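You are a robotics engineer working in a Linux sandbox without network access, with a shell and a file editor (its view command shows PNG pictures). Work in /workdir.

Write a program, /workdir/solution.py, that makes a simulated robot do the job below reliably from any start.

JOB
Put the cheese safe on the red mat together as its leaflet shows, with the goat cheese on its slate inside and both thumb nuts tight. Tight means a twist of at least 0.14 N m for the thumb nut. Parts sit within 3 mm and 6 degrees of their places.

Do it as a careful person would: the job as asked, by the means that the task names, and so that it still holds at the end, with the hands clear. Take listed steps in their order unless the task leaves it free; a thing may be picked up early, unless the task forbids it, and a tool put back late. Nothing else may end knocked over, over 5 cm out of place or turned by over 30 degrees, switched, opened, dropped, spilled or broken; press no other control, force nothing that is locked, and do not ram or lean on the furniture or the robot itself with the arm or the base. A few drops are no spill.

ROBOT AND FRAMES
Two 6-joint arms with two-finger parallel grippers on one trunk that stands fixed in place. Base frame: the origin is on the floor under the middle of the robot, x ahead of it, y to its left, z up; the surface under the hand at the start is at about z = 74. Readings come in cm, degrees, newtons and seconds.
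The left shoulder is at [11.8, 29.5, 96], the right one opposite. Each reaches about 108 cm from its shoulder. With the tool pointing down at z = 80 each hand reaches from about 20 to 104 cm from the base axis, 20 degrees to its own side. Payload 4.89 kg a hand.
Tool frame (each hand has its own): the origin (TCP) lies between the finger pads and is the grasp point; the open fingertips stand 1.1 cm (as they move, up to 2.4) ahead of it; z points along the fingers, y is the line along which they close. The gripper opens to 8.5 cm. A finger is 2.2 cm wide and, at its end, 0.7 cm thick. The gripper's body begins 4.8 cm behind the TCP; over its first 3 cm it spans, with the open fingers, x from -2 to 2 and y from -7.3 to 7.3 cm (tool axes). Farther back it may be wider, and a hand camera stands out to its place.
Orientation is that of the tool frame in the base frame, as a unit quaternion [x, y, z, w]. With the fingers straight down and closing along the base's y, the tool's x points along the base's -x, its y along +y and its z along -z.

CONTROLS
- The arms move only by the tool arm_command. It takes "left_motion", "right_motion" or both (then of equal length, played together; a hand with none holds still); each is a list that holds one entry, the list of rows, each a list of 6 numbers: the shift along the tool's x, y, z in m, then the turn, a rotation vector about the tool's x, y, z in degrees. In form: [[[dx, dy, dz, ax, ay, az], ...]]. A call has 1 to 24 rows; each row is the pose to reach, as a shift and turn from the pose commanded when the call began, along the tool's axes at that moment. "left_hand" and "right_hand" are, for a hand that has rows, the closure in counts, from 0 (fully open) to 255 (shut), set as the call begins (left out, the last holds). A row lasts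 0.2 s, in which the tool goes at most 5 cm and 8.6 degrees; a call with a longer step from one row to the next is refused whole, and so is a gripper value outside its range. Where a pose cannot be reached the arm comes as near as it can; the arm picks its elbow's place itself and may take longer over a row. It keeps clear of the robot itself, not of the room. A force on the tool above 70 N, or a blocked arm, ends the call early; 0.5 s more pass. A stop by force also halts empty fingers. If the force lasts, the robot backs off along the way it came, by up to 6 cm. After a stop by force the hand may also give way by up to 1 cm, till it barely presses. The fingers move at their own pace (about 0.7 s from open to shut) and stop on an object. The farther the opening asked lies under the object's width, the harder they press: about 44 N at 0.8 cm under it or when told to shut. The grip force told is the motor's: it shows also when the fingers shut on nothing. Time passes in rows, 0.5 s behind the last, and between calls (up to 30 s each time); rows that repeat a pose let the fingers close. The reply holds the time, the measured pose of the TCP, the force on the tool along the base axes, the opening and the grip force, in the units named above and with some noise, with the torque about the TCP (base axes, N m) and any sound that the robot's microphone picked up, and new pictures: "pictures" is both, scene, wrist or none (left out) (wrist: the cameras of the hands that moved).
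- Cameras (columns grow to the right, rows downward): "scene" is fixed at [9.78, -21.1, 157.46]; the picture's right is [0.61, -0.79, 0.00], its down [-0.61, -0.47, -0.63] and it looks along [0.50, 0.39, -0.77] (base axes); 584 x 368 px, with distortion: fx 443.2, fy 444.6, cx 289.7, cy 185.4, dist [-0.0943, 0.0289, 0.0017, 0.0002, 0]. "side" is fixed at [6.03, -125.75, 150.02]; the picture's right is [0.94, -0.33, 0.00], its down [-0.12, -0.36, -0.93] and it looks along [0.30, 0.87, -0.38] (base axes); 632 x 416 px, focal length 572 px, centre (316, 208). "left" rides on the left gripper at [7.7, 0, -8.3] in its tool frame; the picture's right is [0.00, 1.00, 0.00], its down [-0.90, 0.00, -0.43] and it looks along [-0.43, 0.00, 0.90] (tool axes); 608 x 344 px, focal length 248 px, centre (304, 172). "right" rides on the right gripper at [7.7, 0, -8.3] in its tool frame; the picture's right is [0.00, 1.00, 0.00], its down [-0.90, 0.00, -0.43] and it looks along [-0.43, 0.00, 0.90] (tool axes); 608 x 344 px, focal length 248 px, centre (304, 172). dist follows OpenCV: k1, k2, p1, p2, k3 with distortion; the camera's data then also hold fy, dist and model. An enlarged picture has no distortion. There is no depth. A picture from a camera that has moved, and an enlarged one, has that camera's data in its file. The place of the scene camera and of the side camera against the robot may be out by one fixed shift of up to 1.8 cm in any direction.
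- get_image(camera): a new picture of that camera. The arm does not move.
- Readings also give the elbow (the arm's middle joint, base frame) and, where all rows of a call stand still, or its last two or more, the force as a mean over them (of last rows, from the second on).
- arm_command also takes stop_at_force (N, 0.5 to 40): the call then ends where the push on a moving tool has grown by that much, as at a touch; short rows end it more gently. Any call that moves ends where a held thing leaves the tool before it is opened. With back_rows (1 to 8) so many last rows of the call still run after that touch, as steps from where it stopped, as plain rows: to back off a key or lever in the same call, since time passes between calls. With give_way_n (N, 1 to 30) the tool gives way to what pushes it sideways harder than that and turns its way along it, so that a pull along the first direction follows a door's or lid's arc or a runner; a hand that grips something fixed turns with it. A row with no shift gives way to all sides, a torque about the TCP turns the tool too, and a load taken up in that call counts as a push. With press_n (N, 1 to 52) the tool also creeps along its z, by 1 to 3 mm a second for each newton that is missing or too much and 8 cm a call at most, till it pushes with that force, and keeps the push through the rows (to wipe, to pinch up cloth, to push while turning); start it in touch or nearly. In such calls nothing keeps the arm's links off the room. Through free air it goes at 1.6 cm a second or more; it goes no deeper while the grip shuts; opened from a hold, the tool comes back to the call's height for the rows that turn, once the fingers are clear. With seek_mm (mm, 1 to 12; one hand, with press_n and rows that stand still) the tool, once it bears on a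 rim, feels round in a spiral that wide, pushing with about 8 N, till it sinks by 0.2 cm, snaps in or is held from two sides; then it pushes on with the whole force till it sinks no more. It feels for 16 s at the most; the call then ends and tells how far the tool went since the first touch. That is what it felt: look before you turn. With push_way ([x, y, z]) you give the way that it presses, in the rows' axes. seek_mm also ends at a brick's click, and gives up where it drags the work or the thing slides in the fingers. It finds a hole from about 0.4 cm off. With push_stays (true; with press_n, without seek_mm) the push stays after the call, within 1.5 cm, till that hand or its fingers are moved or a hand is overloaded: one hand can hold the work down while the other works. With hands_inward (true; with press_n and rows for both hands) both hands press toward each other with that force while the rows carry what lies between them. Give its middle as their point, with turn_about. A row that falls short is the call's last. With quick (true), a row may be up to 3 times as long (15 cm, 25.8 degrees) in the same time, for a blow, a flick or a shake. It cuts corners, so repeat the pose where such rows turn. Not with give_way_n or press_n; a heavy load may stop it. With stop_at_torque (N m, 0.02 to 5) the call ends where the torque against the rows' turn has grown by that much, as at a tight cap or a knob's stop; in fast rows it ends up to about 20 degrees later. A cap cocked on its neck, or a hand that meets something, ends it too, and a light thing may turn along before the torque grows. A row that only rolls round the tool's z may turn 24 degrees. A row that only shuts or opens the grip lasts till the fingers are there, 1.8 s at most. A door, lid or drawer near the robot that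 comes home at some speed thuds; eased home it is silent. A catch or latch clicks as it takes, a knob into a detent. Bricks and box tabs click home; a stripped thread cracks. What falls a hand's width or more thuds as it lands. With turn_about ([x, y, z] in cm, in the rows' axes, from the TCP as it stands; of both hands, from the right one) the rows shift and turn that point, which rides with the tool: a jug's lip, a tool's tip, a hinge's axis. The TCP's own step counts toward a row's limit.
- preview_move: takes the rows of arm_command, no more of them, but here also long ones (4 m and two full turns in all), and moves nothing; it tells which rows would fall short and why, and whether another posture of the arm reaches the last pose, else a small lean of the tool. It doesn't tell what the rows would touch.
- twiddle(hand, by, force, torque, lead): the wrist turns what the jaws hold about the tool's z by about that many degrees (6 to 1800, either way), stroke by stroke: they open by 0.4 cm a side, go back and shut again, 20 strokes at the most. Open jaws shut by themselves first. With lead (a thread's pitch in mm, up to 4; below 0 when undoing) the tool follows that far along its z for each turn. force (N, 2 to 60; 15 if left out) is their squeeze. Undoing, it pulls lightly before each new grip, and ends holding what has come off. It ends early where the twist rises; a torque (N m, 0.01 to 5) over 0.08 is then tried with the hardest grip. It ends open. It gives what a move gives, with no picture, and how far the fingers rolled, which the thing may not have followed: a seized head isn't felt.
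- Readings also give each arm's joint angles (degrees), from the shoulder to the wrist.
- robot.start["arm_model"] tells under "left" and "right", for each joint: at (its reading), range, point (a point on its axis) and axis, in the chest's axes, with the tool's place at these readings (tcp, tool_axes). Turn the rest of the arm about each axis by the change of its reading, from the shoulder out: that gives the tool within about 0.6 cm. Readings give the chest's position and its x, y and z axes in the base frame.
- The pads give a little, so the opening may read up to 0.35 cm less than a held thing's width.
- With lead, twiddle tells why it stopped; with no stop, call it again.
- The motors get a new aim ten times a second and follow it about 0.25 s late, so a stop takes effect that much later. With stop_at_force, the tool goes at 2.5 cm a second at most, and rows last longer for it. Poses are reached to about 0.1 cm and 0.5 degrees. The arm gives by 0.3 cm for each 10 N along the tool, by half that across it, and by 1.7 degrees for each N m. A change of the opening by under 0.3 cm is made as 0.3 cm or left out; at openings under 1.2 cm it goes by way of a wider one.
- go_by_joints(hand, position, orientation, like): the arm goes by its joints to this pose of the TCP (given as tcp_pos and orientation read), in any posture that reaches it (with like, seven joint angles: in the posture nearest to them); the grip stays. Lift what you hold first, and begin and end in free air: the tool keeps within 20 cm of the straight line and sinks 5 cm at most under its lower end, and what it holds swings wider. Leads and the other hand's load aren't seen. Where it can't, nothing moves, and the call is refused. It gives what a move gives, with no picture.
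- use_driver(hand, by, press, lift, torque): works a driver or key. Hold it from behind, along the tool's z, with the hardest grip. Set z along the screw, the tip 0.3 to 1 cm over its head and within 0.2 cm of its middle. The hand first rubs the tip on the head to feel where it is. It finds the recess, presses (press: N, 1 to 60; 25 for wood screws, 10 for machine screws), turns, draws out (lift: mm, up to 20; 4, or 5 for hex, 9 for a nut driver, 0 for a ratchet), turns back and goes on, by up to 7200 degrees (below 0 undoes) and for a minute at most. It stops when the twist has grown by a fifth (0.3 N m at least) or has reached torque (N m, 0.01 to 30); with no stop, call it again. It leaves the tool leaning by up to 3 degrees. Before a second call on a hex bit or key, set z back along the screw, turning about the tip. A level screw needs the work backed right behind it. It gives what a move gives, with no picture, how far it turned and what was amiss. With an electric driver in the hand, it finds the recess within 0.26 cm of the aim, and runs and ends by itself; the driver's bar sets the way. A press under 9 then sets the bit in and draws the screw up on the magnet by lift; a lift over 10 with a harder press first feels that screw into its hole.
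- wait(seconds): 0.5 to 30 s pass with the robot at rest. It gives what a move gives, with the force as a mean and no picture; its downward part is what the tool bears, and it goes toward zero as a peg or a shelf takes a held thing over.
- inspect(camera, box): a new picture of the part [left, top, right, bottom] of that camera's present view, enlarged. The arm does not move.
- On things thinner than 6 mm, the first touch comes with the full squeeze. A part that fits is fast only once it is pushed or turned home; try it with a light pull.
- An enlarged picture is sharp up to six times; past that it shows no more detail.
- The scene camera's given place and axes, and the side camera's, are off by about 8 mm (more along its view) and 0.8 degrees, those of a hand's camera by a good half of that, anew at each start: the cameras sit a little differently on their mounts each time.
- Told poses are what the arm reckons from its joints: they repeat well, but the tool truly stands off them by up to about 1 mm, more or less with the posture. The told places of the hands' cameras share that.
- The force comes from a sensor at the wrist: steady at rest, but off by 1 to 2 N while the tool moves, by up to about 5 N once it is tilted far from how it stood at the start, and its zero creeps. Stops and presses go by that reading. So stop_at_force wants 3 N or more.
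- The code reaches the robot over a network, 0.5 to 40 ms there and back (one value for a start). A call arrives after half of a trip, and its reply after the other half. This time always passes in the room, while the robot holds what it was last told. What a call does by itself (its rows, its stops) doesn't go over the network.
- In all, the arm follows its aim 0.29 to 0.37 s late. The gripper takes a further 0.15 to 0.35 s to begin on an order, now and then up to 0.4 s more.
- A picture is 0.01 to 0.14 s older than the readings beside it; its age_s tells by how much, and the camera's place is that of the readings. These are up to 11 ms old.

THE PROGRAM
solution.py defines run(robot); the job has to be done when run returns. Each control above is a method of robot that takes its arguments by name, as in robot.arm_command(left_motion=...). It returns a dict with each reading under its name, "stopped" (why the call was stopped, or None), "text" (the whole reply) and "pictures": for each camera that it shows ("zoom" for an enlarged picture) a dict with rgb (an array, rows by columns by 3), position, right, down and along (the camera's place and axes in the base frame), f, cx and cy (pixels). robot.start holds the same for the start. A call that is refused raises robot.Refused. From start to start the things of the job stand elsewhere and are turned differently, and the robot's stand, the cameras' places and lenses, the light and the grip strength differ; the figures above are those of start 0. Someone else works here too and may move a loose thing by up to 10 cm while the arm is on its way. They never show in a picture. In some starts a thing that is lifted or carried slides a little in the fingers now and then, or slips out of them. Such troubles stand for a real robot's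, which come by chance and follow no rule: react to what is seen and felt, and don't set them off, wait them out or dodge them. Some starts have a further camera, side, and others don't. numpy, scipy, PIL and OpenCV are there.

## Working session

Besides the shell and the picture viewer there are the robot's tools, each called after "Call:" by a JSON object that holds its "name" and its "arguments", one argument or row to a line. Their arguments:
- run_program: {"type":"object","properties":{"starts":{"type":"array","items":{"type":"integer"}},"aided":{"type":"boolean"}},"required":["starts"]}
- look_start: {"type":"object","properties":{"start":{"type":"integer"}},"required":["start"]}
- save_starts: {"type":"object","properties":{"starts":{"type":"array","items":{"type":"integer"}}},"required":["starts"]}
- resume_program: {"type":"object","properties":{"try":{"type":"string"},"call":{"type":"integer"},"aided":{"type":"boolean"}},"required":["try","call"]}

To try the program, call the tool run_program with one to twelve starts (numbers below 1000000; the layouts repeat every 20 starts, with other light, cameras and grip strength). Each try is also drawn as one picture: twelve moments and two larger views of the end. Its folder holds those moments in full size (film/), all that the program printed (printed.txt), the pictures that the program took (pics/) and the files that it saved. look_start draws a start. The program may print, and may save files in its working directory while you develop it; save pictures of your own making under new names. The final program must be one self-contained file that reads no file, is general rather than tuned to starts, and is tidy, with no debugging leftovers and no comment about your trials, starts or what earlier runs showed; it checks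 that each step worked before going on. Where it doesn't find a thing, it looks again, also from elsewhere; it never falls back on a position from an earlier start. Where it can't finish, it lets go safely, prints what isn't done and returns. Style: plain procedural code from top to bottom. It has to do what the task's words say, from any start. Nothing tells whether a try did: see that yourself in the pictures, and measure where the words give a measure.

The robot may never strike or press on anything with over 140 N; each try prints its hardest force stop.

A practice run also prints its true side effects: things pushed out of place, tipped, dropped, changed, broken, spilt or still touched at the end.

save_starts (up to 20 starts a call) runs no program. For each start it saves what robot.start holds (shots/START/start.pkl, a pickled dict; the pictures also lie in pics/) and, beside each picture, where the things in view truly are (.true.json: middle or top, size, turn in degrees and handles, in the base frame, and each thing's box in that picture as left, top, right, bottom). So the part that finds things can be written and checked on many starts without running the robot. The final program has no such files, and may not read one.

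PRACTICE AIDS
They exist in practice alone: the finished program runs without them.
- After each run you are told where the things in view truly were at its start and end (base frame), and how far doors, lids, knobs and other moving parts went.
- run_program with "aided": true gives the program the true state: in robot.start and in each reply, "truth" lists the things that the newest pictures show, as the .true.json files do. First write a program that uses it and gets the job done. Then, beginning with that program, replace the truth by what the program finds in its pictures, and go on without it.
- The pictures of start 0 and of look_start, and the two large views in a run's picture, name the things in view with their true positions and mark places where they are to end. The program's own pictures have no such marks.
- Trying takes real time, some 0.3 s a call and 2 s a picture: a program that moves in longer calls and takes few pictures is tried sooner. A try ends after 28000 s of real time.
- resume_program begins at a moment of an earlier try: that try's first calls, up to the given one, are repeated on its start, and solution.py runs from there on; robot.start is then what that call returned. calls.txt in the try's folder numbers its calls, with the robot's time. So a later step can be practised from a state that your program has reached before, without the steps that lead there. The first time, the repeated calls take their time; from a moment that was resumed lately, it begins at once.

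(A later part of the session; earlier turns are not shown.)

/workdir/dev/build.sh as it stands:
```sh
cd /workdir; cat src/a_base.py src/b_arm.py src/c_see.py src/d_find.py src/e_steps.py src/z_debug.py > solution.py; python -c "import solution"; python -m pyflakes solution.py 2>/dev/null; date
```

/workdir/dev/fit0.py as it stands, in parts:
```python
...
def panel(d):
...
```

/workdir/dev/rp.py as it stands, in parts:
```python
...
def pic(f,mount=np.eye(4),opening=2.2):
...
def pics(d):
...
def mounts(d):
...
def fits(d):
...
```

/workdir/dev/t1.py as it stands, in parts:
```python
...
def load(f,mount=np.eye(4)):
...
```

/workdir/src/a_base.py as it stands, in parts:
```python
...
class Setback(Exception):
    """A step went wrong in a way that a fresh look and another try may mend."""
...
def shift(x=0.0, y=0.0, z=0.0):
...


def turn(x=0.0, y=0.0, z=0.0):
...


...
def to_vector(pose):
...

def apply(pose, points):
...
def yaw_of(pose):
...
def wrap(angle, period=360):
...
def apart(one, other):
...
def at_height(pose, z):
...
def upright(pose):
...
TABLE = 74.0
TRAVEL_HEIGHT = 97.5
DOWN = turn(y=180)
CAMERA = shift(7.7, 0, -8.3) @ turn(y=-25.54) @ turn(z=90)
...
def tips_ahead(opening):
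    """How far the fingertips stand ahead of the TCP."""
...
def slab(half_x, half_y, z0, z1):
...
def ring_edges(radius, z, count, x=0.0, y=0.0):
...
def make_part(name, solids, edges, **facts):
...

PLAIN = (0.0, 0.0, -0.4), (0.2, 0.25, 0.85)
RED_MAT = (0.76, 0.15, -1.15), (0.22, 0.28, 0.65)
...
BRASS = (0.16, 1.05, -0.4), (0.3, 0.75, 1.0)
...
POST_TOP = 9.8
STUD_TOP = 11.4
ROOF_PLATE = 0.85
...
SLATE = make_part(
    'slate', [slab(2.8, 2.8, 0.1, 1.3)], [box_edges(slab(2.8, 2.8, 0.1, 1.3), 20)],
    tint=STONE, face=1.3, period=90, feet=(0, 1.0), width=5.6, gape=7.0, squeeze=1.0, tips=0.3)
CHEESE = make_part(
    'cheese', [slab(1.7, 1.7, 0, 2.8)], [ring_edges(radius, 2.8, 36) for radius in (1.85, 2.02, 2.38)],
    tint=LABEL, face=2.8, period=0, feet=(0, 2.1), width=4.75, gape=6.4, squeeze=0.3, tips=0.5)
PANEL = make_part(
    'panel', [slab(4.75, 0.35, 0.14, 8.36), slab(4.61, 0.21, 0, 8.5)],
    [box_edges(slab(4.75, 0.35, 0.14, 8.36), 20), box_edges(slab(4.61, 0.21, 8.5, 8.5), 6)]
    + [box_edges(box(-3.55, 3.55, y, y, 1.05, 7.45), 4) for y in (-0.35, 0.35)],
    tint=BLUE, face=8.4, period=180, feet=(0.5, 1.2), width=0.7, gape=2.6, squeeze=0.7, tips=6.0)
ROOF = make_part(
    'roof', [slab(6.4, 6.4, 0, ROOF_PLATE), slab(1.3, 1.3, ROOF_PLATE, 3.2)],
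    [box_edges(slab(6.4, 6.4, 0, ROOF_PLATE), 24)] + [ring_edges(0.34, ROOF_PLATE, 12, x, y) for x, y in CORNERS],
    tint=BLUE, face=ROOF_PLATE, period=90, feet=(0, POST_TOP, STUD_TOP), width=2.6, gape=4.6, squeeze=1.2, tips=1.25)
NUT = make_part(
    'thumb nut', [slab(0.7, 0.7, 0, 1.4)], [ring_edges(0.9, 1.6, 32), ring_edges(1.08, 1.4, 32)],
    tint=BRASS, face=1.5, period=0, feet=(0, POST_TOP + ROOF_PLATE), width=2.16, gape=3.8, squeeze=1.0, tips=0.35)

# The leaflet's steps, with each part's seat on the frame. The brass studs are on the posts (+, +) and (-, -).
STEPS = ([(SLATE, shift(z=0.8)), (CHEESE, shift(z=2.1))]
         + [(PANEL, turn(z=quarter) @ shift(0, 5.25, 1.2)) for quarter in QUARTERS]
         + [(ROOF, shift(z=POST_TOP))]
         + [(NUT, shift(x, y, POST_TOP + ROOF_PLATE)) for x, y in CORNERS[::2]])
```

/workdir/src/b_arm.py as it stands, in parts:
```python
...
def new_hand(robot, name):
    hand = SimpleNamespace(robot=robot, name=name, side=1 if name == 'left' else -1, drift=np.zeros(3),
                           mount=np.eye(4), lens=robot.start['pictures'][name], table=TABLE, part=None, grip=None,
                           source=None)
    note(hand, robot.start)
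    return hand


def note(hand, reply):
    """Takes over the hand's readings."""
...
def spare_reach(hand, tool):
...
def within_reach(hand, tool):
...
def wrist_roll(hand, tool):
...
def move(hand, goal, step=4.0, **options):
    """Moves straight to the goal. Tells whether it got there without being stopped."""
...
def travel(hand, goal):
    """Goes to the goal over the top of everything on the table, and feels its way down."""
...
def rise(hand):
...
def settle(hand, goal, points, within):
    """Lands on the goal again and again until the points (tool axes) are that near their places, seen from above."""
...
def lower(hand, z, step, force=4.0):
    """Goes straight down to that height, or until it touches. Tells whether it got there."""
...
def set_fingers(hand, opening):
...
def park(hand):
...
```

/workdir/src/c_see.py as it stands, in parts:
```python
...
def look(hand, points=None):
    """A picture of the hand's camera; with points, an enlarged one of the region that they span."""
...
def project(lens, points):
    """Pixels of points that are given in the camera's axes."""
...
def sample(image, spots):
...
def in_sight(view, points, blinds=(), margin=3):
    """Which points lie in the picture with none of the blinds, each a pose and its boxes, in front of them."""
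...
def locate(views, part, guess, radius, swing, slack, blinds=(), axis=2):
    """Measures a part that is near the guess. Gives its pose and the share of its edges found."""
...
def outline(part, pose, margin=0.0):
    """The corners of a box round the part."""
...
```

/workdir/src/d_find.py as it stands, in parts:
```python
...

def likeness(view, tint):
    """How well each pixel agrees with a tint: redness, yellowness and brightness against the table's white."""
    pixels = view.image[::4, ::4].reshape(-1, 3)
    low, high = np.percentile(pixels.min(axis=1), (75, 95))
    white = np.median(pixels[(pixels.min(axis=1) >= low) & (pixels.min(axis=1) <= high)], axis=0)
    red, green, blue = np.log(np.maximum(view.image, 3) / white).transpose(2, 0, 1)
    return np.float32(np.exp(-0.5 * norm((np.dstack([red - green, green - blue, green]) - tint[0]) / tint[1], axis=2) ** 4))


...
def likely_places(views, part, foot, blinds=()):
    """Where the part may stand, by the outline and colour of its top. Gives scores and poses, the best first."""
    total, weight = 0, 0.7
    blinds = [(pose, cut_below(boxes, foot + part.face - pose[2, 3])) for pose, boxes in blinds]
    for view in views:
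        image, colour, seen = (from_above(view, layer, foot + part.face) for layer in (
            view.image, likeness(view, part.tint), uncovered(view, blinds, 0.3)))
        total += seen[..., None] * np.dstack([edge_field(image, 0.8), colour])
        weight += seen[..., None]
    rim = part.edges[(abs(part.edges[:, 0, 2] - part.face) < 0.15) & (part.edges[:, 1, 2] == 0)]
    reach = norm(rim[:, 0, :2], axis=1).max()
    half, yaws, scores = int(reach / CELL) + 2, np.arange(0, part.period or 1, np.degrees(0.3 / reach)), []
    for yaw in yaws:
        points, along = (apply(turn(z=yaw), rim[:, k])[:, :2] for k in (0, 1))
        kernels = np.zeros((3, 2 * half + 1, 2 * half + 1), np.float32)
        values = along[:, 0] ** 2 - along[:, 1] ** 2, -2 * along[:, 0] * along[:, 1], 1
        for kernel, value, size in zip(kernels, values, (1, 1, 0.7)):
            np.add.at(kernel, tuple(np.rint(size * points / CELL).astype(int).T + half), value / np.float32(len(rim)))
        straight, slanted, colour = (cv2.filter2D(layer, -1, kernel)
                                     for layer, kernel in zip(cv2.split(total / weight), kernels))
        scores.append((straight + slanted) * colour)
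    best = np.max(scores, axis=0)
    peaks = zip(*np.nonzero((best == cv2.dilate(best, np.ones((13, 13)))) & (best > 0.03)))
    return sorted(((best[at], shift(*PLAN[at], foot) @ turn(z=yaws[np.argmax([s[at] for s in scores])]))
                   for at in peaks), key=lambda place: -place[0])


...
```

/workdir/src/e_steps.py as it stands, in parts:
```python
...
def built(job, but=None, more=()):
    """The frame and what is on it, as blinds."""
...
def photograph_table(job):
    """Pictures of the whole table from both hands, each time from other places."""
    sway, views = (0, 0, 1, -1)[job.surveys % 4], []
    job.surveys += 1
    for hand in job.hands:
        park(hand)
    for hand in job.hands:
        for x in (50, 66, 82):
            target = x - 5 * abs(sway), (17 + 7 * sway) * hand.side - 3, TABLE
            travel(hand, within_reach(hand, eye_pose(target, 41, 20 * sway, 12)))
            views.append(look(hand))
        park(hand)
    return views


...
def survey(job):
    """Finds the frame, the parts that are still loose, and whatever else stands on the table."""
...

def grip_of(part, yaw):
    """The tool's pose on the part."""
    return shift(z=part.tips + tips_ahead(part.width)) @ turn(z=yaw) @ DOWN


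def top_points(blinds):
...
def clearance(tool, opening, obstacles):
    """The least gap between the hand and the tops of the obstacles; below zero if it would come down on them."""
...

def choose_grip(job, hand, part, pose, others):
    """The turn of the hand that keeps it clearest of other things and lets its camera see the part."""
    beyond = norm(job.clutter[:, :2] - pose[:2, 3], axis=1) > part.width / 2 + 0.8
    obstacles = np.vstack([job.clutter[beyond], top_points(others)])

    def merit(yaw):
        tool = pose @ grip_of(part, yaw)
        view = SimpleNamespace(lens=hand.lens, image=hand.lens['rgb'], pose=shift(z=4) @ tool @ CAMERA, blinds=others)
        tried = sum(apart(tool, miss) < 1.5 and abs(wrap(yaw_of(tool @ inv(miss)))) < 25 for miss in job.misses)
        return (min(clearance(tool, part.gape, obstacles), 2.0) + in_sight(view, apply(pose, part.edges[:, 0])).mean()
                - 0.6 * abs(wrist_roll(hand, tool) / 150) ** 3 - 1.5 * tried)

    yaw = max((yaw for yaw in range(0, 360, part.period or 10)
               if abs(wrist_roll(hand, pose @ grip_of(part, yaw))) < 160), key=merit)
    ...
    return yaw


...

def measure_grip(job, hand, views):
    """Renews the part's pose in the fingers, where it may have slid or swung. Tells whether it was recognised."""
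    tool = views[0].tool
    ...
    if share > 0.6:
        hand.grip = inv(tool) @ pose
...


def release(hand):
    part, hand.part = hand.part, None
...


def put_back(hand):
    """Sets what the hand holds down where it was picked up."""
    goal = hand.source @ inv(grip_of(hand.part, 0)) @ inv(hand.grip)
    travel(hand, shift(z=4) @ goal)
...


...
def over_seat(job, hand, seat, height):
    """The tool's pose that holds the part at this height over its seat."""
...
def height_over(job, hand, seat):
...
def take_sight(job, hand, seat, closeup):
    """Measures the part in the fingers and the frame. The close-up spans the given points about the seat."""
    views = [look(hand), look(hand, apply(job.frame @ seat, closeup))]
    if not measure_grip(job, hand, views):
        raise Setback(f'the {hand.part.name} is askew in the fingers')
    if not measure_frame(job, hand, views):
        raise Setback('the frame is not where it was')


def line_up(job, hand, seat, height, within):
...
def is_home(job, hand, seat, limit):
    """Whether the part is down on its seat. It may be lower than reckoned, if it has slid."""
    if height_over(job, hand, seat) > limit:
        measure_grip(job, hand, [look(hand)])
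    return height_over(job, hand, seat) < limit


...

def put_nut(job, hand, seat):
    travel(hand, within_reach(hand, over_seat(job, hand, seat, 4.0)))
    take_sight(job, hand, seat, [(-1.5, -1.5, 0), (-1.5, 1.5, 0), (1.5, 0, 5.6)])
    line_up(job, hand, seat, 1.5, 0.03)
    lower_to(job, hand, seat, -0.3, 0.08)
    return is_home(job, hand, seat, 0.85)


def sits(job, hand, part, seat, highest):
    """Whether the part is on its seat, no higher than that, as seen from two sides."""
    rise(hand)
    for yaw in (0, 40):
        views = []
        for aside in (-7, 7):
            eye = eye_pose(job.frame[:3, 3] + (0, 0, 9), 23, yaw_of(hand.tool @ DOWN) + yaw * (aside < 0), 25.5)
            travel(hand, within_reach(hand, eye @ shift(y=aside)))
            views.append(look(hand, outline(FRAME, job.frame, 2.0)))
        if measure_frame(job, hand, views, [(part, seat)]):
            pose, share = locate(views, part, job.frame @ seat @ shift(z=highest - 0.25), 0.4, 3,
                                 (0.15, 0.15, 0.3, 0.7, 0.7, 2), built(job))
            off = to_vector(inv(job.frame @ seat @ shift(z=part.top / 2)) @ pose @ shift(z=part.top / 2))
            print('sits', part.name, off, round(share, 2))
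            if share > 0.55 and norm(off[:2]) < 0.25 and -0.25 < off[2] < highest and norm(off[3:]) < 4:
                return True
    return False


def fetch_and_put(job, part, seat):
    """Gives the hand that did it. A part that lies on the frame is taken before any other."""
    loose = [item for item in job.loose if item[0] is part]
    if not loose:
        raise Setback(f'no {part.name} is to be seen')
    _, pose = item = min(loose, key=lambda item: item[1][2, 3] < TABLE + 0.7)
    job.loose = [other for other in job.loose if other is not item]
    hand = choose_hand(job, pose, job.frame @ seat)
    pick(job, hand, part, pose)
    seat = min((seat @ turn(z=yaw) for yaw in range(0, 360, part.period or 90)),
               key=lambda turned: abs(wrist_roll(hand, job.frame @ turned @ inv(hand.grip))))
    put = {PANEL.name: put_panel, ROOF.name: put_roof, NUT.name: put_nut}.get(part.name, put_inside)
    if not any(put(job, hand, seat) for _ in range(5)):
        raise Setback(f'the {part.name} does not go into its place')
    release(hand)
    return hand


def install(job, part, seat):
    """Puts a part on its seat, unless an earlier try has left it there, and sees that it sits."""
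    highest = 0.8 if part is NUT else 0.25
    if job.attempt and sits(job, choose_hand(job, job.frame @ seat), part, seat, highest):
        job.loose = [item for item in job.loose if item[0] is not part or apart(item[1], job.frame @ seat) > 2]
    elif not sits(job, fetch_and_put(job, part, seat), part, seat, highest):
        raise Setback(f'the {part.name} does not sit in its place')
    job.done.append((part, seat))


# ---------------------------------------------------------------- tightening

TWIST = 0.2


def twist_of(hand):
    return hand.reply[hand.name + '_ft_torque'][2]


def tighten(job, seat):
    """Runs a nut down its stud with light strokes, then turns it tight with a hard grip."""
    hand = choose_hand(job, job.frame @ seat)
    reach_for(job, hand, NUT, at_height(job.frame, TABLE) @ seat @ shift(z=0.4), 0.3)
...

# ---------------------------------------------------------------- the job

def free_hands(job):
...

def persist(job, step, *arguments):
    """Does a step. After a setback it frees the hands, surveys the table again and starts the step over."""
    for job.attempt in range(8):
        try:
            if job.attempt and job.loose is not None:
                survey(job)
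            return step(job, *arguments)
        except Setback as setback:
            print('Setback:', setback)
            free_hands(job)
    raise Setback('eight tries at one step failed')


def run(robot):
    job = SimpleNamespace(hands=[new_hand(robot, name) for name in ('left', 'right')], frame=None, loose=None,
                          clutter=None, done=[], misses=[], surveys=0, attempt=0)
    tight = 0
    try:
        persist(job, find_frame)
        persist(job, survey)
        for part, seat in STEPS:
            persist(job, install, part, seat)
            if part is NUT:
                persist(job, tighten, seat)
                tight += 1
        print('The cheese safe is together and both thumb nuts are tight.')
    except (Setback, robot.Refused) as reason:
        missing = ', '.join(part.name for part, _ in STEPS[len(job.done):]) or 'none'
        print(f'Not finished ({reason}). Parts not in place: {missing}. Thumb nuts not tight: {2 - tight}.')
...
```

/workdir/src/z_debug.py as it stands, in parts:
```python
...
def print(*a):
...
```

```bash
cd /workdir; for r in 027_start30 022_start28 023_start28; do echo == $r; ls runs/$r; cut -c1-330 runs/$r/printed.txt | head -24; done; grep -h twiddle runs/018_start2[67]/log.txt | cut -c1-220
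```

```text
== 027_start30
calls.txt
film
film.png
pics
printed.txt
solution.py
start | frame [67.0, -11.0] 101.0 0 ch [ 0.4 -0.1] nut [73.3, -15.3, 85.5] -71.0 0 tool [ 73.4  -15.3   87.55] 9 tz 0.0 3.27
tw0.12 0.0 2 the twist at the wrist rose to the torqu | frame [67.0, -11.0] 101.0 0 ch [ 0.4 -0.1] nut [73.3, -15.3, 85.5] -74.0 0 tool [ 73.41 -15.3   87.56] 6 tz -0.01 3.31
tw0.16 0.0 2 the twist at the wrist rose to the torqu | frame [67.0, -11.0] 101.0 0 ch [ 0.4 -0.1] nut [73.3, -15.3, 85.5] -76.0 0 tool [ 73.41 -15.3   87.57] 1 tz -0.01 3.31
tw0.2 200.0 3  | frame [67.0, -11.0] 101.0 0 ch [ 0.4 -0.1] nut [73.3, -15.3, 85.5] -77.0 0 tool [ 73.41 -15.32  87.56] -19 tz -0.01 3.31
tw0.2 20.0 2 the twist at the wrist rose to the torqu | frame [67.0, -11.0] 101.0 0 ch [ 0.4 -0.1] nut [73.3, -15.3, 85.5] -77.0 0 tool [ 73.4  -15.35  87.56] -48 tz -0.02 3.31
tw0.25 200.0 3  | frame [67.0, -11.0] 101.0 0 ch [ 0.4 -0.1] nut [73.3, -15.3, 85.5] -78.0 0 tool [ 73.39 -15.35  87.51] -67 tz -0.03 3.31
shut | frame [67.0, -11.0] 101.0 0 ch [0.4 0. ] nut [73.3, -15.3, 85.5] -78.0 0 tool [ 73.36 -15.3   87.55] 51 tz -0.01 2.2
20.0
own stopped in row 11 (right hand): the torq | frame [67.0, -11.0] 101.0 0 ch [0.4 0. ] nut [73.3, -15.3, 85.5] -79.0 0 tool [ 73.38 -15.28  87.53] 41 tz -0.05 2.17
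own  | frame [67.0, -11.0] 101.0 0 ch [0.4 0. ] nut [73.3, -15.3, 85.5] -80.0 0 tool [ 73.41 -15.27  87.53] 17 tz 0.13 2.17
own  | frame [67.0, -11.0] 100.0 0 ch [0.4 0. ] nut [73.3, -15.3, 85.5] -80.0 0 tool [ 73.43 -15.3   87.53] -7 tz 0.15 2.2
== 022_start28
calls.txt
film
film.png
printed.txt
solution.py
{'stopped': None, 'left_tcp_pos': [37.95, 48.01, 106.0], 'left_contact_force': [-0.3, 0.9, 0.4], 'left_mean force': [-0.54, 0.97, 0.36], 'left_ft_torque': [-0.1, -0.04, 0.01], 'left_opening': 2.61, 'left_gripper_force': 0.1, 'right_tcp_pos': [69.61, -9.19, 88.08], 'right_contact_force': [0.2, 0.1, -0.7], 'right_mean force': [0.4
== 023_start28
calls.txt
film
film.png
pics
printed.txt
solution.py
start t 617.1 frame [63.4, -4.3] -84.0 0 cheese (array([0.1, 0. ]), -31.0) nut [69.5, -9.2, 86.9] 46.0 tool [69.63 -9.2  88.93] 6.9 tz 0.02 op 2.21 32.3 [0.1, 0.1, -1.1]
[69.63 -9.2  88.93  0.34  2.06  6.88]
dz 0.3 t 618.6 frame [63.4, -4.3] -84.0 0 cheese (array([0.1, 0. ]), -31.0) nut [69.5, -9.2, 86.6] 46.0 tool [69.63 -9.21 88.62] 6.9 tz 0.01 op 2.21 31.5 [-0.2, 0.0, -0.9]
     [-0.01, 0.0, 0.01] None [69.63 -9.21 88.62  0.34  2.06  6.88]
dz 0.4 t 620.0 frame [63.4, -4.3] -84.0 0 cheese (array([0.1, 0. ]), -31.0) nut [69.5, -9.2, 86.6] 46.0 tool [69.63 -9.21 88.62] 6.9 tz 0.01 op 2.21 32.3 [-0.2, 0.0, -1.2]
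     [0.0, 0.01, 0.01] None [69.63 -9.21 88.62  0.34  2.06  6.88]
dz 0.5 t 621.4 frame [63.4, -4.3] -84.0 0 cheese (array([0.1, 0. ]), -31.0) nut [69.5, -9.2, 86.4] 46.0 tool [69.65 -9.21 88.39] 6.9 tz 0.01 op 2.21 31.5 [0.2, 0.1, -1.0]
     [-0.02, 0.07, 0.01] None [69.65 -9.21 88.39  0.34  2.06  6.88]
dz 0.55 t 622.9 frame [63.4, -4.3] -84.0 0 cheese (array([0.1, 0. ]), -31.0) nut [69.5, -9.2, 86.4] 46.0 tool [69.65 -9.21 88.39] 6.9 tz 0.01 op 2.21 32.4 [0.0, 0.0, -1.1]
     [0.0, 0.04, 0.01] None [69.65 -9.21 88.39  0.34  2.06  6.88]
dz 0.6 t 624.3 frame [63.5, -4.4] -84.0 0 cheese (array([ 0. , -0.1]), -31.0) nut [69.4, -9.2, 86.3] 46.0 tool [69.55 -9.17 88.29] 6.9 tz 0.01 op 2.21 31.6 [0.3, 0.1, -1.4]
     [0.01, 0.05, 0.01] None [69.55 -9.17 88.29  0.46  2.18  6.88]
dz 0.65 t 625.7 frame [63.5, -4.4] -84.0 0 cheese (array([ 0. , -0.1]), -31.0) nut [69.5, -9.2, 86.2] 46.0 tool [69.58 -9.17 88.27] 6.9 tz 0.01 op 2.21 32.3 [-2.0, 1.3, -1.1]
     [0.06, 0.06, 0.01] None [69.58 -9.17 88.27  0.46  2.18  6.88]
dz 0.7 t 627.1 frame [63.5, -4.4] -84.0 0 cheese (array([ 0. , -0.1]), -31.0) nut [69.5, -9.2, 86.2] 46.0 tool [69.6  -9.16 88.25] 6.9 tz -0.01 op 2.21 32.1 [-2.1, 0.8, -1.3]
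     [0.08, 0.14, -0.01] None [69.6  -9.16 88.25  0.23  1.95  6.88]
dz 0.75 t 628.6 frame [63.6, -4.4] -84.0 0 cheese (array([ 0. , -0.2]), -31.0) nut [69.6, -9.2, 86.2] 46.0 tool [69.69 -9.22 88.22] 6.9 tz 0.0 op 2.21 31.5 [-1.6, 1.4, -1.5]
     [0.11, 0.13, 0.0] None [69.69 -9.22 88.22  0.34  1.83  6.88]
dz 0.8 t 630.0 frame [63.6, -4.5] -84.0 0 cheese (array([ 0. , -0.1]), -31.0) nut [69.6, -9.3, 86.1] 46.0 tool [69.69 -9.25 88.1 ] 6.9 tz 0.0 op 2.21 31.8 [0.3, -0.3, -1.3]
     [0.03, 0.08, 0.0] None [69.69 -9.25 88.1   0.    2.06  6.88]
dz 0.85 t 631.4 frame [63.6, -4.5] -84.0 0 cheese (array([ 0. , -0.1]), -31.0) nut [69.6, -9.3, 86.1] 46.0 tool [69.68 -9.26 88.1 ] 7.0 tz 0.02 op 2.21 31.8 [2.8, -0.8, -1.6]
     [-0.18, 0.0, 0.02] None [69.68 -9.26 88.1   0.23  2.06  6.99]
dz 0.9 t 632.8 frame [63.6, -4.5] -84.0 0 cheese (array([ 0. , -0.1]), -31.0) nut [69.6, -9.3, 86.1] 46.0 tool [69.68 -9.25 88.1 ] 7.0 tz 0.03 op 2.21 32.7 [1.1, -3.2, 0.8]
     [-0.2, 0.02, 0.03] None [69.68 -9.25 88.1   0.23  2.06  6.99]
twiddle None 870.0 6 [  58.07  -10.82   88.04    0.72   -0.43 -130.82] 3.26 0.02
twiddle None 900.0 6 [  58.06  -10.85   87.78    0.14   -0.   -130.87] 3.23 0.01
twiddle the twist at the wrist rose to the torque asked for 380.0 5 [ 58.04 -10.83  87.73  -0.23  -0.58  17.49] 3.26 0.01
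twiddle None 1050.0 7 [  45.82   -1.67   87.87   -0.7    -0.7  -121.33] 3.26 0.01
twiddle None 900.0 6 [  45.8    -1.73   87.63   -1.53    0.14 -120.66] 3.26 0.01
twiddle the twist at the wrist rose to the torque asked for 199.0 4 [45.89 -1.67 87.62 -0.46  0.7  30.85] 3.26 0.01
twiddle None 1050.0 7 [  52.67   -5.6    87.87   -0.28   -0.14 -124.97] 3.27 0.01
twiddle None 900.0 6 [  52.61   -5.63   87.8    -0.7     0.99 -124.71] 3.27 0.0
twiddle the twist at the wrist rose to the torque asked for 199.0 4 [52.53 -5.66 87.77  0.12  0.81 25.54] 3.27 0.02
twiddle None 1050.0 7 [  65.93    1.72   87.9    -0.88   -0.7  -175.75] 3.27 0.0
twiddle None 900.0 6 [  65.97    1.73   87.73   -0.88    0.88 -175.07] 3.27 0.0
twiddle the twist at the wrist rose to the torque asked for 200.0 4 [ 65.88   1.75  87.71  -0.12   0.35 -24.24] 3.27 -0.01
```

```bash
cd /workdir; cat > dev/w1.py <<'E'
exec(open('/workdir/dev/rp.py').read())
def white(v):
    px=v.image[::4,::4].reshape(-1,3); lo,hi=np.percentile(px.min(1),(75,95)); return np.median(px[(px.min(1)>=lo)&(px.min(1)<=hi)],axis=0)
PARTS={p.name:p for p in(SLATE,CHEESE,PANEL,ROOF,NUT)}
out={}
for d in sorted(glob.glob('/workdir/runs/018_*')):
    M=mounts(d); P=pics(d); Fi=fits(d); W=[white(pic(f)) for f,t in P[:6]]; W={'left':np.median(W[:3],0),'right':np.median(W[3:],0)}
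    if d[-2:] in('26','31'): print([white(pic(f)).round() for f,t in P[:6]])
    lines=open(d+'/log.txt').read().split('\n')
    for i,l in enumerate(lines):
        if l.startswith('sits'):
            k=int(lines[i-1].strip()[1:4]); f=next(x for x in Fi if x.k==k); part=PARTS[f.name]
            j=max(j for j,(p,t) in enumerate(P) if t<f.t+.6); v=pic(P[j][0],opening=part.gape); h=json.load(open(P[j][0][:-3]+'json'))
            name=min(W,key=lambda n:abs(json.load(open(next(p for p,t in P if p.endswith(n+'.png'))[:-3]+'json'))['f']*0+0)) 
            hs=[g.split()[-9:] for g in lines[:i] if g.startswith('grip')]; name='left' if ' left ' in [g for g in lines[:i] if g.startswith('grip')][-1] else 'right'
            v.pose=v.told@M[name]
            rim=part.edges[(abs(part.edges[:,0,2]-part.face)<.15)&(part.edges[:,1,2]==0),0]*(.7,.7,1)
            c=np.log(np.maximum(np.median(sample(v.image,project(v.lens,apply(inv(v.pose)@f.pose,rim))[None])[0],0),3)/W[name]); c=np.array([c[0]-c[1],c[1]-c[2],c[1]])
            out.setdefault(f.name,[]).append((d[-2:],f.share,c,norm((c-part.tint[0])/part.tint[1])))
for s in out['slate']: print(s)
for k in out: print(k,sorted((round(float(x[3]),1),x[1]) for x in out[k])[::-1][:9])
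E
python dev/w1.py
```

```text
[array([204., 186., 159.], dtype=float32), array([190., 170., 146.], dtype=float32), array([206., 186., 160.], dtype=float32), array([202., 194., 175.], dtype=float32), array([179., 170., 153.], dtype=float32), array([186., 176., 158.], dtype=float32)]
[array([225., 206., 176.], dtype=float32), array([221., 201., 172.], dtype=float32), array([225., 203., 173.], dtype=float32), array([233., 223., 208.], dtype=float32), array([226., 215., 199.], dtype=float32), array([231., 218., 203.], dtype=float32)]
('26', 0.96, array([-0.03 , -0.05 , -0.896], dtype=float32), np.float64(0.33222167974238953))
('27', 0.96, array([-0.002, -0.024, -0.992], dtype=float32), np.float64(0.5448201352015736))
('28', 0.97, array([-0.008, -0.053, -1.118], dtype=float32), np.float64(0.512252389851453))
('29', 0.97, array([-0.003, -0.029, -1.034], dtype=float32), np.float64(0.5182448035232261))
('30', 0.95, array([-0.001, -0.048, -0.8  ], dtype=float32), np.float64(0.6705318049259584))
('31', 0.54, array([ 0.227,  0.428, -0.368], dtype=float32), np.float64(5.918106132549373))
('31', 0.82, array([ 0.215,  0.414, -0.341], dtype=float32), np.float64(5.778980347577662))
('31', 0.94, array([-0.013, -0.055, -0.952], dtype=float32), np.float64(0.24013095576580495))
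('32', 0.95, array([-0.011, -0.039, -0.945], dtype=float32), np.float64(0.38198485965501655))
('33', 0.94, array([ 0.005, -0.031, -0.993], dtype=float32), np.float64(0.5221210285405379))
('34', 0.96, array([-0.018, -0.06 , -0.925], dtype=float32), np.float64(0.233139733931839))
('35', 0.94, array([-0.013, -0.034, -1.19 ], dtype=float32), np.float64(0.768237128326977))
('37', 0.94, array([-0.005, -0.042, -0.958], dtype=float32), np.float64(0.3796819256535172))
('38', 0.48, array([ 0.193,  0.362, -0.314], dtype=float32), np.float64(5.283795164798854))
('38', 0.74, array([ 0.195,  0.366, -0.181], dtype=float32), np.float64(5.502618169955338))
slate [(5.9, 0.54), (5.8, 0.82), (5.5, 0.74), (5.3, 0.48), (0.8, 0.94), (0.7, 0.95), (0.5, 0.97), (0.5, 0.97), (0.5, 0.96)]
cheese [(4.0, 0.13), (3.7, 0.08), (0.5, 0.92), (0.5, 0.91), (0.5, 0.54), (0.4, 0.85), (0.4, 0.81), (0.4, 0.46), (0.4, 0.46)]
panel [(2.2, 0.81), (0.9, 0.84), (0.9, 0.78), (0.9, 0.75), (0.7, 0.85), (0.7, 0.85), (0.7, 0.84), (0.6, 0.93), (0.6, 0.81)]
roof [(0.5, 0.97), (0.4, 0.95), (0.4, 0.94), (0.3, 0.96), (0.3, 0.91), (0.3, 0.9), (0.3, 0.89), (0.2, 0.97), (0.2, 0.91)]
thumb nut [(2.7, 0.2), (2.7, 0.15), (2.0, 0.0), (1.9, 0.32), (1.9, 0.26), (1.7, 0.95), (1.6, 0.83), (1.2, 0.94), (1.0, 0.91)]
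```

```bash
cd /workdir; python - <<'E'
import re
def sub(f,a,b,n=1):
    s=open(f).read(); assert s.count(a)>=1,(f,a); assert n!=1 or s.count(a)==1,(f,a,s.count(a)); open(f,'w').write(s.replace(a,b))
A,B,C,D,E=['src/'+f for f in('a_base.py','b_arm.py','c_see.py','d_find.py','e_steps.py')]
sub(A,"""    'thumb nut', [slab(0.7, 0.7, 0, 1.4)], [ring_edges(0.9, 1.6, 32), ring_edges(1.08, 1.4, 32)],
    tint=BRASS, face=1.5, period=0, feet=(0, POST_TOP + ROOF_PLATE), width=2.16, gape=3.8, squeeze=1.0, tips=0.35)
""","""    'thumb nut', [slab(0.75, 0.75, 0, 1.39), slab(1.0, 0.38, 0, 1.39), slab(0.38, 1.0, 0, 1.39)],
    [ring_edges(0.9, 1.6, 32), ring_edges(1.07, 1.4, 32), ring_edges(1.07, 0.48, 32)],
    tint=BRASS, face=1.5, period=0, feet=(0, POST_TOP + ROOF_PLATE), width=2.16, gape=3.8, squeeze=1.0, tips=0.35)
STUD_TIP = make_part('stud tip', [slab(0.1, 0.1, -0.5, 0)], [ring_edges(0.2, 0, 32)], face=0, period=0)
""")
sub(B,"""mount=np.eye(4), lens=robot.start['pictures'][name], table=TABLE, part=None, grip=None,
                           source=None)""","""mount=np.eye(4), lens=robot.start['pictures'][name], white=None, table=TABLE, part=None,
                           grip=None, source=None)""")
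sub(D,'''def likeness(view, tint):
    """How well each pixel agrees with a tint: redness, yellowness and brightness against the table's white."""
    pixels = view.image[::4, ::4].reshape(-1, 3)
    low, high = np.percentile(pixels.min(axis=1), (75, 95))
    white = np.median(pixels[(pixels.min(axis=1) >= low) & (pixels.min(axis=1) <= high)], axis=0)
    red, green, blue = np.log(np.maximum(view.image, 3) / white).transpose(2, 0, 1)
    return np.float32(np.exp(-0.5 * norm((np.dstack([red - green, green - blue, green]) - tint[0]) / tint[1], axis=2) ** 4))
''','''def table_white(view):
    pixels = view.image[::4, ::4].reshape(-1, 3)
    low, high = np.percentile(pixels.min(axis=1), (75, 95))
    return np.median(pixels[(pixels.min(axis=1) >= low) & (pixels.min(axis=1) <= high)], axis=0)


def off_tint(image, white, tint):
    """How far each pixel is from a tint, in units of the tint's spread."""
    red, green, blue = np.log(np.maximum(image, 3) / white).transpose(2, 0, 1)
    return norm((np.dstack([red - green, green - blue, green]) - tint[0]) / tint[1], axis=2)


def likeness(view, tint):
    return np.float32(np.exp(-0.5 * off_tint(view.image, table_white(view), tint) ** 4))


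def rim_of(part):
    """The edge samples round the part's top."""
    return part.edges[(abs(part.edges[:, 0, 2] - part.face) < 0.15) & (part.edges[:, 1, 2] == 0)]


def shows_tint(hand, view, part, pose):
    spots = project(view.lens, apply(inv(view.pose) @ pose, [rim_of(part)[:, 0] * (0.7, 0.7, 1)]))
    return np.median(off_tint(sample(view.image, spots), hand.white, part.tint)) < 3
''')
sub(D,"    rim = part.edges[(abs(part.edges[:, 0, 2] - part.face) < 0.15) & (part.edges[:, 1, 2] == 0)]\n    reach","    rim = rim_of(part)\n    reach")
sub(A,"PLAIN = (0.0","# A tint is a redness, a yellowness and a brightness against the table's white, and the spread of each.\nPLAIN = (0.0")
sub(E,"""            views.append(look(hand))
        park(hand)
""","""            views.append(look(hand))
        hand.white = np.median([table_white(view) for view in views[-3:]], axis=0)
        park(hand)
""")
sub(E,'''def grip_of(part, yaw):
    """The tool's pose on the part."""
    return shift(z=part.tips + tips_ahead(part.width)) @ turn(z=yaw) @ DOWN
''','''def grip_of(part, yaw=0, lean=0):
    """The tool's pose on the part. It leans about the line along which the fingers close."""
    return shift(z=part.tips + tips_ahead(part.width)) @ turn(z=yaw) @ turn(y=lean) @ DOWN
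''')
s=open(E).read()
a=s.index('def choose_grip'); b=s.index('def release')
s=s[:a]+'''def choose_grip(job, hand, part, pose, lean, others):
    """The tool's pose on the part that keeps the hand clearest of other things and lets its camera see the part."""
    beyond = norm(job.clutter[:, :2] - pose[:2, 3], axis=1) > part.width / 2 + 0.8
    obstacles = np.vstack([job.clutter[beyond], top_points(others)])

    def merit(grip):
        tool = pose @ grip
        roll = abs(wrist_roll(hand, tool))
        view = SimpleNamespace(lens=hand.lens, image=hand.lens['rgb'], pose=shift(z=4) @ tool @ CAMERA, blinds=others)
        tried = sum(apart(tool, miss) < 1.5 and abs(wrap(yaw_of(tool @ inv(miss)))) < 25 for miss in job.misses)
        return (min(clearance(tool, part.gape, obstacles), 2.0) + in_sight(view, apply(pose, part.edges[:, 0])).mean()
                - 0.6 * (roll / 150) ** 3 - 100 * (roll > 160) - 1.5 * tried)

    grip = max((grip_of(part, yaw, lean) for yaw in range(0, 360, part.period or 10)), key=merit)
    print('grip', part.name, hand.name, to_vector(pose)[[0, 1, 2, 5]], 'roll', round(wrist_roll(hand, pose @ grip)),
          'clear', round(clearance(pose @ grip, part.gape, obstacles), 2), 'lean', lean)
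    return grip


def choose_hand(job, *places):
    """The hand that reaches these places best. The other one makes way."""
    hand = max(job.hands, key=lambda h: min(spare_reach(h, at_height(p @ DOWN, TRAVEL_HEIGHT)) for p in places))
    for other in job.hands:
        if other is not hand:
            park(other)
    return hand


def choose_hold(job, hand, part, seat):
    """The part's turn on its seat and the hand's lean on it: none, unless the arm is too short for a far panel."""
    def merit(hold):
        turned, lean = hold
        tool = shift(z=10) @ job.frame @ turned @ grip_of(part, 0, lean)
        return 500 * min(spare_reach(hand, tool), 0.9) - 20 * abs(lean) - abs(wrist_roll(hand, tool))

    return max(product([seat @ turn(z=yaw) for yaw in range(0, 360, part.period or 90)],
                       range(-32, 33, 4) if part is PANEL else [0]), key=merit)


def reach_for(job, hand, part, pose, lean=0, height_slack=0.08):
    """Brings the open fingers down round the part, measuring it on the way."""
    others = built(job) + [(place, other.solids) for other, place in job.loose]
    others = [(place, boxes) for place, boxes in others if boxes is not part.solids or apart(place, pose) > 1]
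    grip = choose_grip(job, hand, part, pose, lean, others)
    job.misses.append(pose @ grip)
    pose = shift(z=hand.table - TABLE) @ pose
    set_fingers(hand, part.gape)
    for height in (min(12.0, 95 - (pose @ grip)[2, 3]), part.top - part.tips + 1.0):
        travel(hand, within_reach(hand, shift(z=height) @ pose @ grip))
        pose, share = locate([look(hand, outline(part, pose, 1.5))], part, pose, 1.2, 6,
                             (1, 1, height_slack, 1, 1, 8), others)
        pose = upright(pose)
        if share < 0.6:
            raise Setback(f'the {part.name} is not where it seemed to be')
    goal = pose @ grip
    settle(hand, shift(z=height) @ goal, [(1, 0, 2), (-1, 0, 2)], 0.06)
    if not lower(hand, goal[2, 3], 0.4) and hand.tool[2, 3] > goal[2, 3] + 0.25:
        raise Setback(f'the hand met something on its way down to the {part.name}')
    job.misses.pop()


def pick(job, hand, part, pose, lean):
    reach_for(job, hand, part, pose, lean)
    set_fingers(hand, part.width - part.squeeze)
    if abs(hand.opening - part.width) > 0.2:
        set_fingers(hand, part.gape)
        raise Setback(f'the fingers did not close on the {part.name}')
    hand.part, hand.grip = part, inv(grip_of(part, 0, lean))
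    hand.source = hand.tool @ hand.grip
    rise(hand)


def measure_grip(job, hand, views):
    """Renews the part's pose in the fingers, where it may have slid or swung; the roof may also turn on its knob."""
    tool, on_knob = views[0].tool, hand.part is ROOF
    slack = 0.4, 0.04, 0.3, 0.3, 4, 6 if on_knob else 0.3
    pose, share = max((locate(views, hand.part, tool @ hand.grip, 1.8, 8, slack, built(job), axis)
                       for axis in ((1, 2) if on_knob else (1,))), key=lambda result: result[1])
    print('in hand', to_vector(grip_of(hand.part, 0) @ inv(tool) @ pose), round(share, 2))
    if share < 0.6:
        raise Setback(f'the {hand.part.name} is askew in the fingers')
    hand.grip = inv(tool) @ pose


'''+s[b:]
open(E,'w').write(s)
sub(E,"hand.source @ inv(grip_of(hand.part, 0)) @ inv(hand.grip)","hand.source @ inv(hand.grip)")
sub(E,"""    if not measure_grip(job, hand, views):
        raise Setback(f'the {hand.part.name} is askew in the fingers')
    if not""","""    measure_grip(job, hand, views)
    if not""")
sub(E,"""    if height_over(job, hand, seat) > limit:
        measure_grip(job, hand, [look(hand)])
""","""    if height_over(job, hand, seat) > limit:
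        with suppress(Setback):
            measure_grip(job, hand, [look(hand)])
""")
s=open(E).read()
a=s.index('def put_nut'); b=s.index('def sits')
s=s[:a]+'''def put_nut(job, hand, seat):
    """Holds the nut just over the stud's tip, so well centred that it takes the thread without jolting the cheese."""
    travel(hand, within_reach(hand, over_seat(job, hand, seat, 4.0)))
    take_sight(job, hand, seat, [(-1.5, -1.5, 0), (-1.5, 1.5, 0), (1.5, 0, 5.6)])
    move(hand, over_seat(job, hand, seat, 2.8), 1.0)
    view = look(hand, apply(job.frame @ seat, [(-0.8, -1.3, 0.7), (-0.8, 1.3, 0.7), (1.3, 0, 4.4)]))
    measure_grip(job, hand, [view])
    guess = job.frame @ at_height(seat, STUD_TOP)
    tip, share = locate([view], STUD_TIP, guess, 0.3, 0, (0.2, 0.2, 0.02, 0.01, 0.01, 0.01))
    print('tip', (tip - guess)[:3, 3], share)
    if share < 0.7:
        return False
    job.frame = shift(*(tip - guess)[:3, 3]) @ job.frame
    line_up(job, hand, seat, 1.05, 0.025)
    measure_grip(job, hand, [look(hand, outline(NUT, hand.tool @ hand.grip, 0.5))])
    off = to_vector(inv(job.frame @ seat) @ hand.tool @ hand.grip)
    print('over stud', off)
    return norm(off[:2]) < 0.08 and off[2] < 1.3


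'''+s[b:]
a=s.index('def fetch_and_put'); b=s.index('# ---------------------------------------------------------------- the job')
s=s[:a]+'''def fetch_and_put(job, part, seat):
    """Gives the hand that did it. A part that lies on the frame is taken before any other."""
    loose = [item for item in job.loose if item[0] is part]
    if not loose:
        raise Setback(f'no {part.name} is to be seen')
    _, pose = item = min(loose, key=lambda item: item[1][2, 3] < TABLE + 0.7)
    job.loose = [other for other in job.loose if other is not item]
    hand = choose_hand(job, pose, job.frame @ seat)
    seat, lean = choose_hold(job, hand, part, seat)
    pick(job, hand, part, pose, lean)
    put = {PANEL.name: put_panel, ROOF.name: put_roof, NUT.name: put_nut}.get(part.name, put_inside)
    if not any(put(job, hand, seat) for _ in range(5)):
        raise Setback(f'the {part.name} does not go into its place')
    release(hand)
    return hand


def twiddle(hand, **options):
    """Tells whether the twist rose to the torque that was asked for."""
    reply = note(hand, hand.robot.twiddle(hand=hand.name, **options))
    print('twiddle', options, reply['stopped'], reply['fingers rolled'], reply['strokes'], to_vector(hand.tool @ DOWN))
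    return 'torque asked' in (reply['stopped'] or '')


def tighten(job, seat):
    """Runs a nut down its stud with light strokes, then turns it tight, asking for less only if the fingers slip."""
    hand = choose_hand(job, job.frame @ seat)
    reach_for(job, hand, NUT, at_height(job.frame, TABLE) @ seat @ shift(z=0.4), height_slack=0.3)
    tight = (any(twiddle(hand, by=1800, force=15, torque=0.06, lead=1.0) for _ in range(5))
             and any(twiddle(hand, by=200, torque=torque) for torque in (0.2, 0.2, 0.18, 0.18, 0.16, 0.16)))
    set_fingers(hand, NUT.gape)
    if not (tight and sits(job, hand, NUT, seat, 0.25)):
        raise Setback('a thumb nut is not tight')


def install(job, part, seat):
    """Puts a part on its seat, unless an earlier try has left it there, and sees that it sits."""
    highest = 0.8 if part is NUT else 0.25
    if job.setbacks and sits(job, choose_hand(job, job.frame @ seat), part, seat, highest):
        job.loose = [item for item in job.loose if item[0] is not part or apart(item[1], job.frame @ seat) > 2]
    elif not sits(job, fetch_and_put(job, part, seat), part, seat, highest):
        raise Setback(f'the {part.name} does not sit in its place')
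    if part is NUT:
        tighten(job, seat)
    job.done.append((part, seat))


'''+s[b:]
a=s.index('def persist')
s=s[:a]+'''def persist(job, step, *arguments):
    """Does a step. After a setback it frees the hands, surveys the table again and starts the step over."""
    job.setbacks = 0
    while job.setbacks < 8:
        try:
            if job.setbacks and job.loose is not None:
                survey(job)
            return step(job, *arguments)
        except Setback as setback:
            print('Setback:', setback)
            job.setbacks += 1
            free_hands(job)
    raise Setback('eight tries at one step failed')


def run(robot):
    job = SimpleNamespace(hands=[new_hand(robot, name) for name in ('left', 'right')], frame=None, loose=None,
                          clutter=None, done=[], misses=[], surveys=0, setbacks=0)
    try:
        persist(job, find_frame)
        persist(job, survey)
        for part, seat in STEPS:
            persist(job, install, part, seat)
        print('The cheese safe is together and both thumb nuts are tight.')
    except (Setback, robot.Refused) as reason:
        print(f'Not finished: {reason}. Still to be fitted:', ', '.join(part.name for part, _ in STEPS[len(job.done):]))
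    free_hands(job)
'''
open(E,'w').write(s)
sub(E,"""            if share > 0.55 and norm(off[:2]) < 0.25 and -0.25 < off[2] < highest and norm(off[3:]) < 4:
                return True""","""            in_place = norm(off[:2]) < 0.25 and -0.25 < off[2] < highest and norm(off[3:]) < 4
            if share > 0.55 and in_place and any(shows_tint(hand, view, part, pose) for view in views):
                return True""")
E
sh dev/build.sh
```

```text
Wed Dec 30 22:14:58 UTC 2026
```

Call:
{"name": "run_program", "arguments": {
  "starts": [36,48]
}}

```text
start 36: the program ran to its end; ended at 1179 s after 434 calls; force stops 0; side effects: none; picture: runs/033_start36/film.png
truly, at the start (base frame, cm): cheese safe frame middle [83.7, 1.4, 79.7], turned -2.0 degrees; cheese slate middle [79.1, -19.7, 74.6], turned 36.0 degrees; goat cheese box middle [83.5, -30.0, 75.4], turned -137.0 degrees; gauze panel middle [55.0, 10.3, 78.7], turned -85.0 degrees; gauze panel middle [59.2, 10.7, 78.7], turned -85.0 degrees; gauze panel middle [63.4, 11.1, 78.7], turned -85.0 degrees; gauze panel middle [67.5, 11.5, 78.7], turned -85.0 degrees; cheese safe roof middle [61.9, -17.5, 75.6], turned 48.0 degrees; thumb nut middle [74.4, 13.4, 74.8], turned -3.0 degrees; thumb nut middle [71.4, -2.3, 74.8], turned -89.0 degrees; grinder spring middle [69.0, -33.5, 75.0], turned -90.0 degrees; grinder body middle [79.0, -38.5, 78.3], turned -90.0 degrees; grinding cone middle [67.0, -40.0, 74.9], turned -90.0 degrees; panel holder middle [61.3, 10.9, 74.8], turned -85.0 degrees; small valve middle [66.0, 35.0, 77.7], turned -125.0 degrees; control knob middle [66.0, 28.7, 74.9], turned -30.0 degrees
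truly, at the end (base frame, cm): cheese safe frame middle [83.8, 1.6, 79.7], turned -4.0 degrees; cheese slate middle [83.8, 1.6, 75.4], turned -4.0 degrees; goat cheese box middle [83.8, 1.6, 77.5], turned -51.0 degrees; gauze panel middle [78.5, 2.0, 79.4], turned -94.0 degrees; gauze panel middle [84.2, 6.8, 79.4], turned -4.0 degrees; gauze panel middle [89.0, 1.2, 79.4], turned -94.0 degrees; gauze panel middle [83.4, -3.6, 79.4], turned 176.0 degrees; cheese safe roof middle [83.7, 1.6, 85.4], turned 86.0 degrees; thumb nut middle [89.6, 6.6, 85.5], turned -2.0 degrees; thumb nut middle [78.0, -3.4, 85.5], turned -104.0 degrees; small valve middle [66.0, 35.0, 77.7], turned -125.0 degrees; grinding cone middle [67.0, -40.0, 74.9], turned -90.0 degrees; grinding ring middle [67.0, -60.0, 74.9], turned -90.0 degrees
848 STOP 847.5 the twist at the wrist rose to the torque asked for [77.91, -4.0, 87.52]
860 STOP 860.5 the twist at the wrist rose to the torque asked for [77.91, -4.0, 87.52]
1145 STOP 1145.0 the twist at the wrist rose to the torque asked for [89.56, 6.57, 87.85]
1157 STOP 1157.2 the twist at the wrist rose to the torque asked for [89.55, 6.58, 87.84]
1173 The cheese safe is together and both thumb nuts are tight.

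start 48: the program ran to its end; ended at 1414 s after 704 calls; force stops 0; side effects: none; picture: runs/033_start48/film.png
truly, at the start (base frame, cm): cheese safe frame middle [63.4, -4.4, 79.7], turned -84.0 degrees; cheese slate middle [73.9, -29.6, 74.6], turned -85.0 degrees; goat cheese box middle [78.1, -7.7, 75.4], turned 12.0 degrees; gauze panel middle [48.4, 11.1, 78.7], turned -83.0 degrees; gauze panel middle [52.6, 11.7, 78.7], turned -83.0 degrees; gauze panel middle [56.8, 12.2, 78.7], turned -83.0 degrees; gauze panel middle [60.9, 12.8, 78.7], turned -83.0 degrees; cheese safe roof middle [55.2, -26.8, 75.6], turned 165.0 degrees; thumb nut middle [76.2, -20.8, 74.8], turned 52.0 degrees; thumb nut middle [73.9, 0.9, 74.8], turned 98.0 degrees; grinder spring middle [59.0, -38.5, 75.0], turned -90.0 degrees; grinder body middle [69.0, -43.5, 78.3], turned -90.0 degrees; small valve middle [56.0, 30.0, 77.7], turned -125.0 degrees; small valve middle [62.0, 30.0, 77.7], turned -40.0 degrees; control knob middle [56.0, 23.7, 74.9], turned -30.0 degrees; panel holder middle [54.7, 11.9, 74.8], turned -83.0 degrees
truly, at the end (base frame, cm): cheese safe frame middle [76.1, -15.7, 80.4], turned -57.0 degrees; cheese slate middle [77.7, -15.0, 77.7], turned -63.0 degrees; goat cheese box middle [74.3, -15.3, 77.6], turned -116.0 degrees; gauze panel middle [79.2, -20.0, 80.3], turned 37.0 degrees; gauze panel middle [76.3, -15.6, 85.6], turned -57.0 degrees; gauze panel middle [73.4, -11.2, 80.3], turned -143.0 degrees; gauze panel middle [76.3, -15.6, 75.1], turned -57.0 degrees; cheese safe roof middle [71.4, -18.8, 80.4], turned 6.0 degrees; thumb nut middle [74.2, -23.4, 85.8], turned 124.0 degrees; thumb nut middle [74.3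, 0.1, 75.1], turned 90.0 degrees; grinding cone middle [57.0, -45.0, 74.9], turned -90.0 degrees; small valve middle [56.0, 30.0, 77.7], turned -125.0 degrees; valve amplifier middle [62.5, 45.0, 78.3], turned -90.0 degrees; grinder spring middle [59.0, -38.5, 75.0], turned -90.0 degrees; grinder spindle middle [62.0, -55.0, 80.7], turned -90.0 degrees; grinding ring middle [57.0, -65.0, 74.9], turned -90.0 degrees
874 STOP 874.0 the twist at the wrist rose to the torque asked for [69.44, -9.28, 87.81]
886 STOP 886.1 the twist at the wrist rose to the torque asked for [69.42, -9.28, 87.76]
912 Setback: a thumb nut is not tight
985 Setback: the right hand was stopped on its way
1064 Setback: the right hand was stopped on its way
1145 Setback: the right hand was stopped on its way
1215 Setback: the thumb nut is not where it seemed to be
1277 Setback: the thumb nut is not where it seemed to be
1341 Setback: the thumb nut is not where it seemed to be
1404 Setback: the thumb nut is not where it seemed to be
1414 Not finished: eight tries at one step failed. Still to be fitted: thumb nut, thumb nut
```

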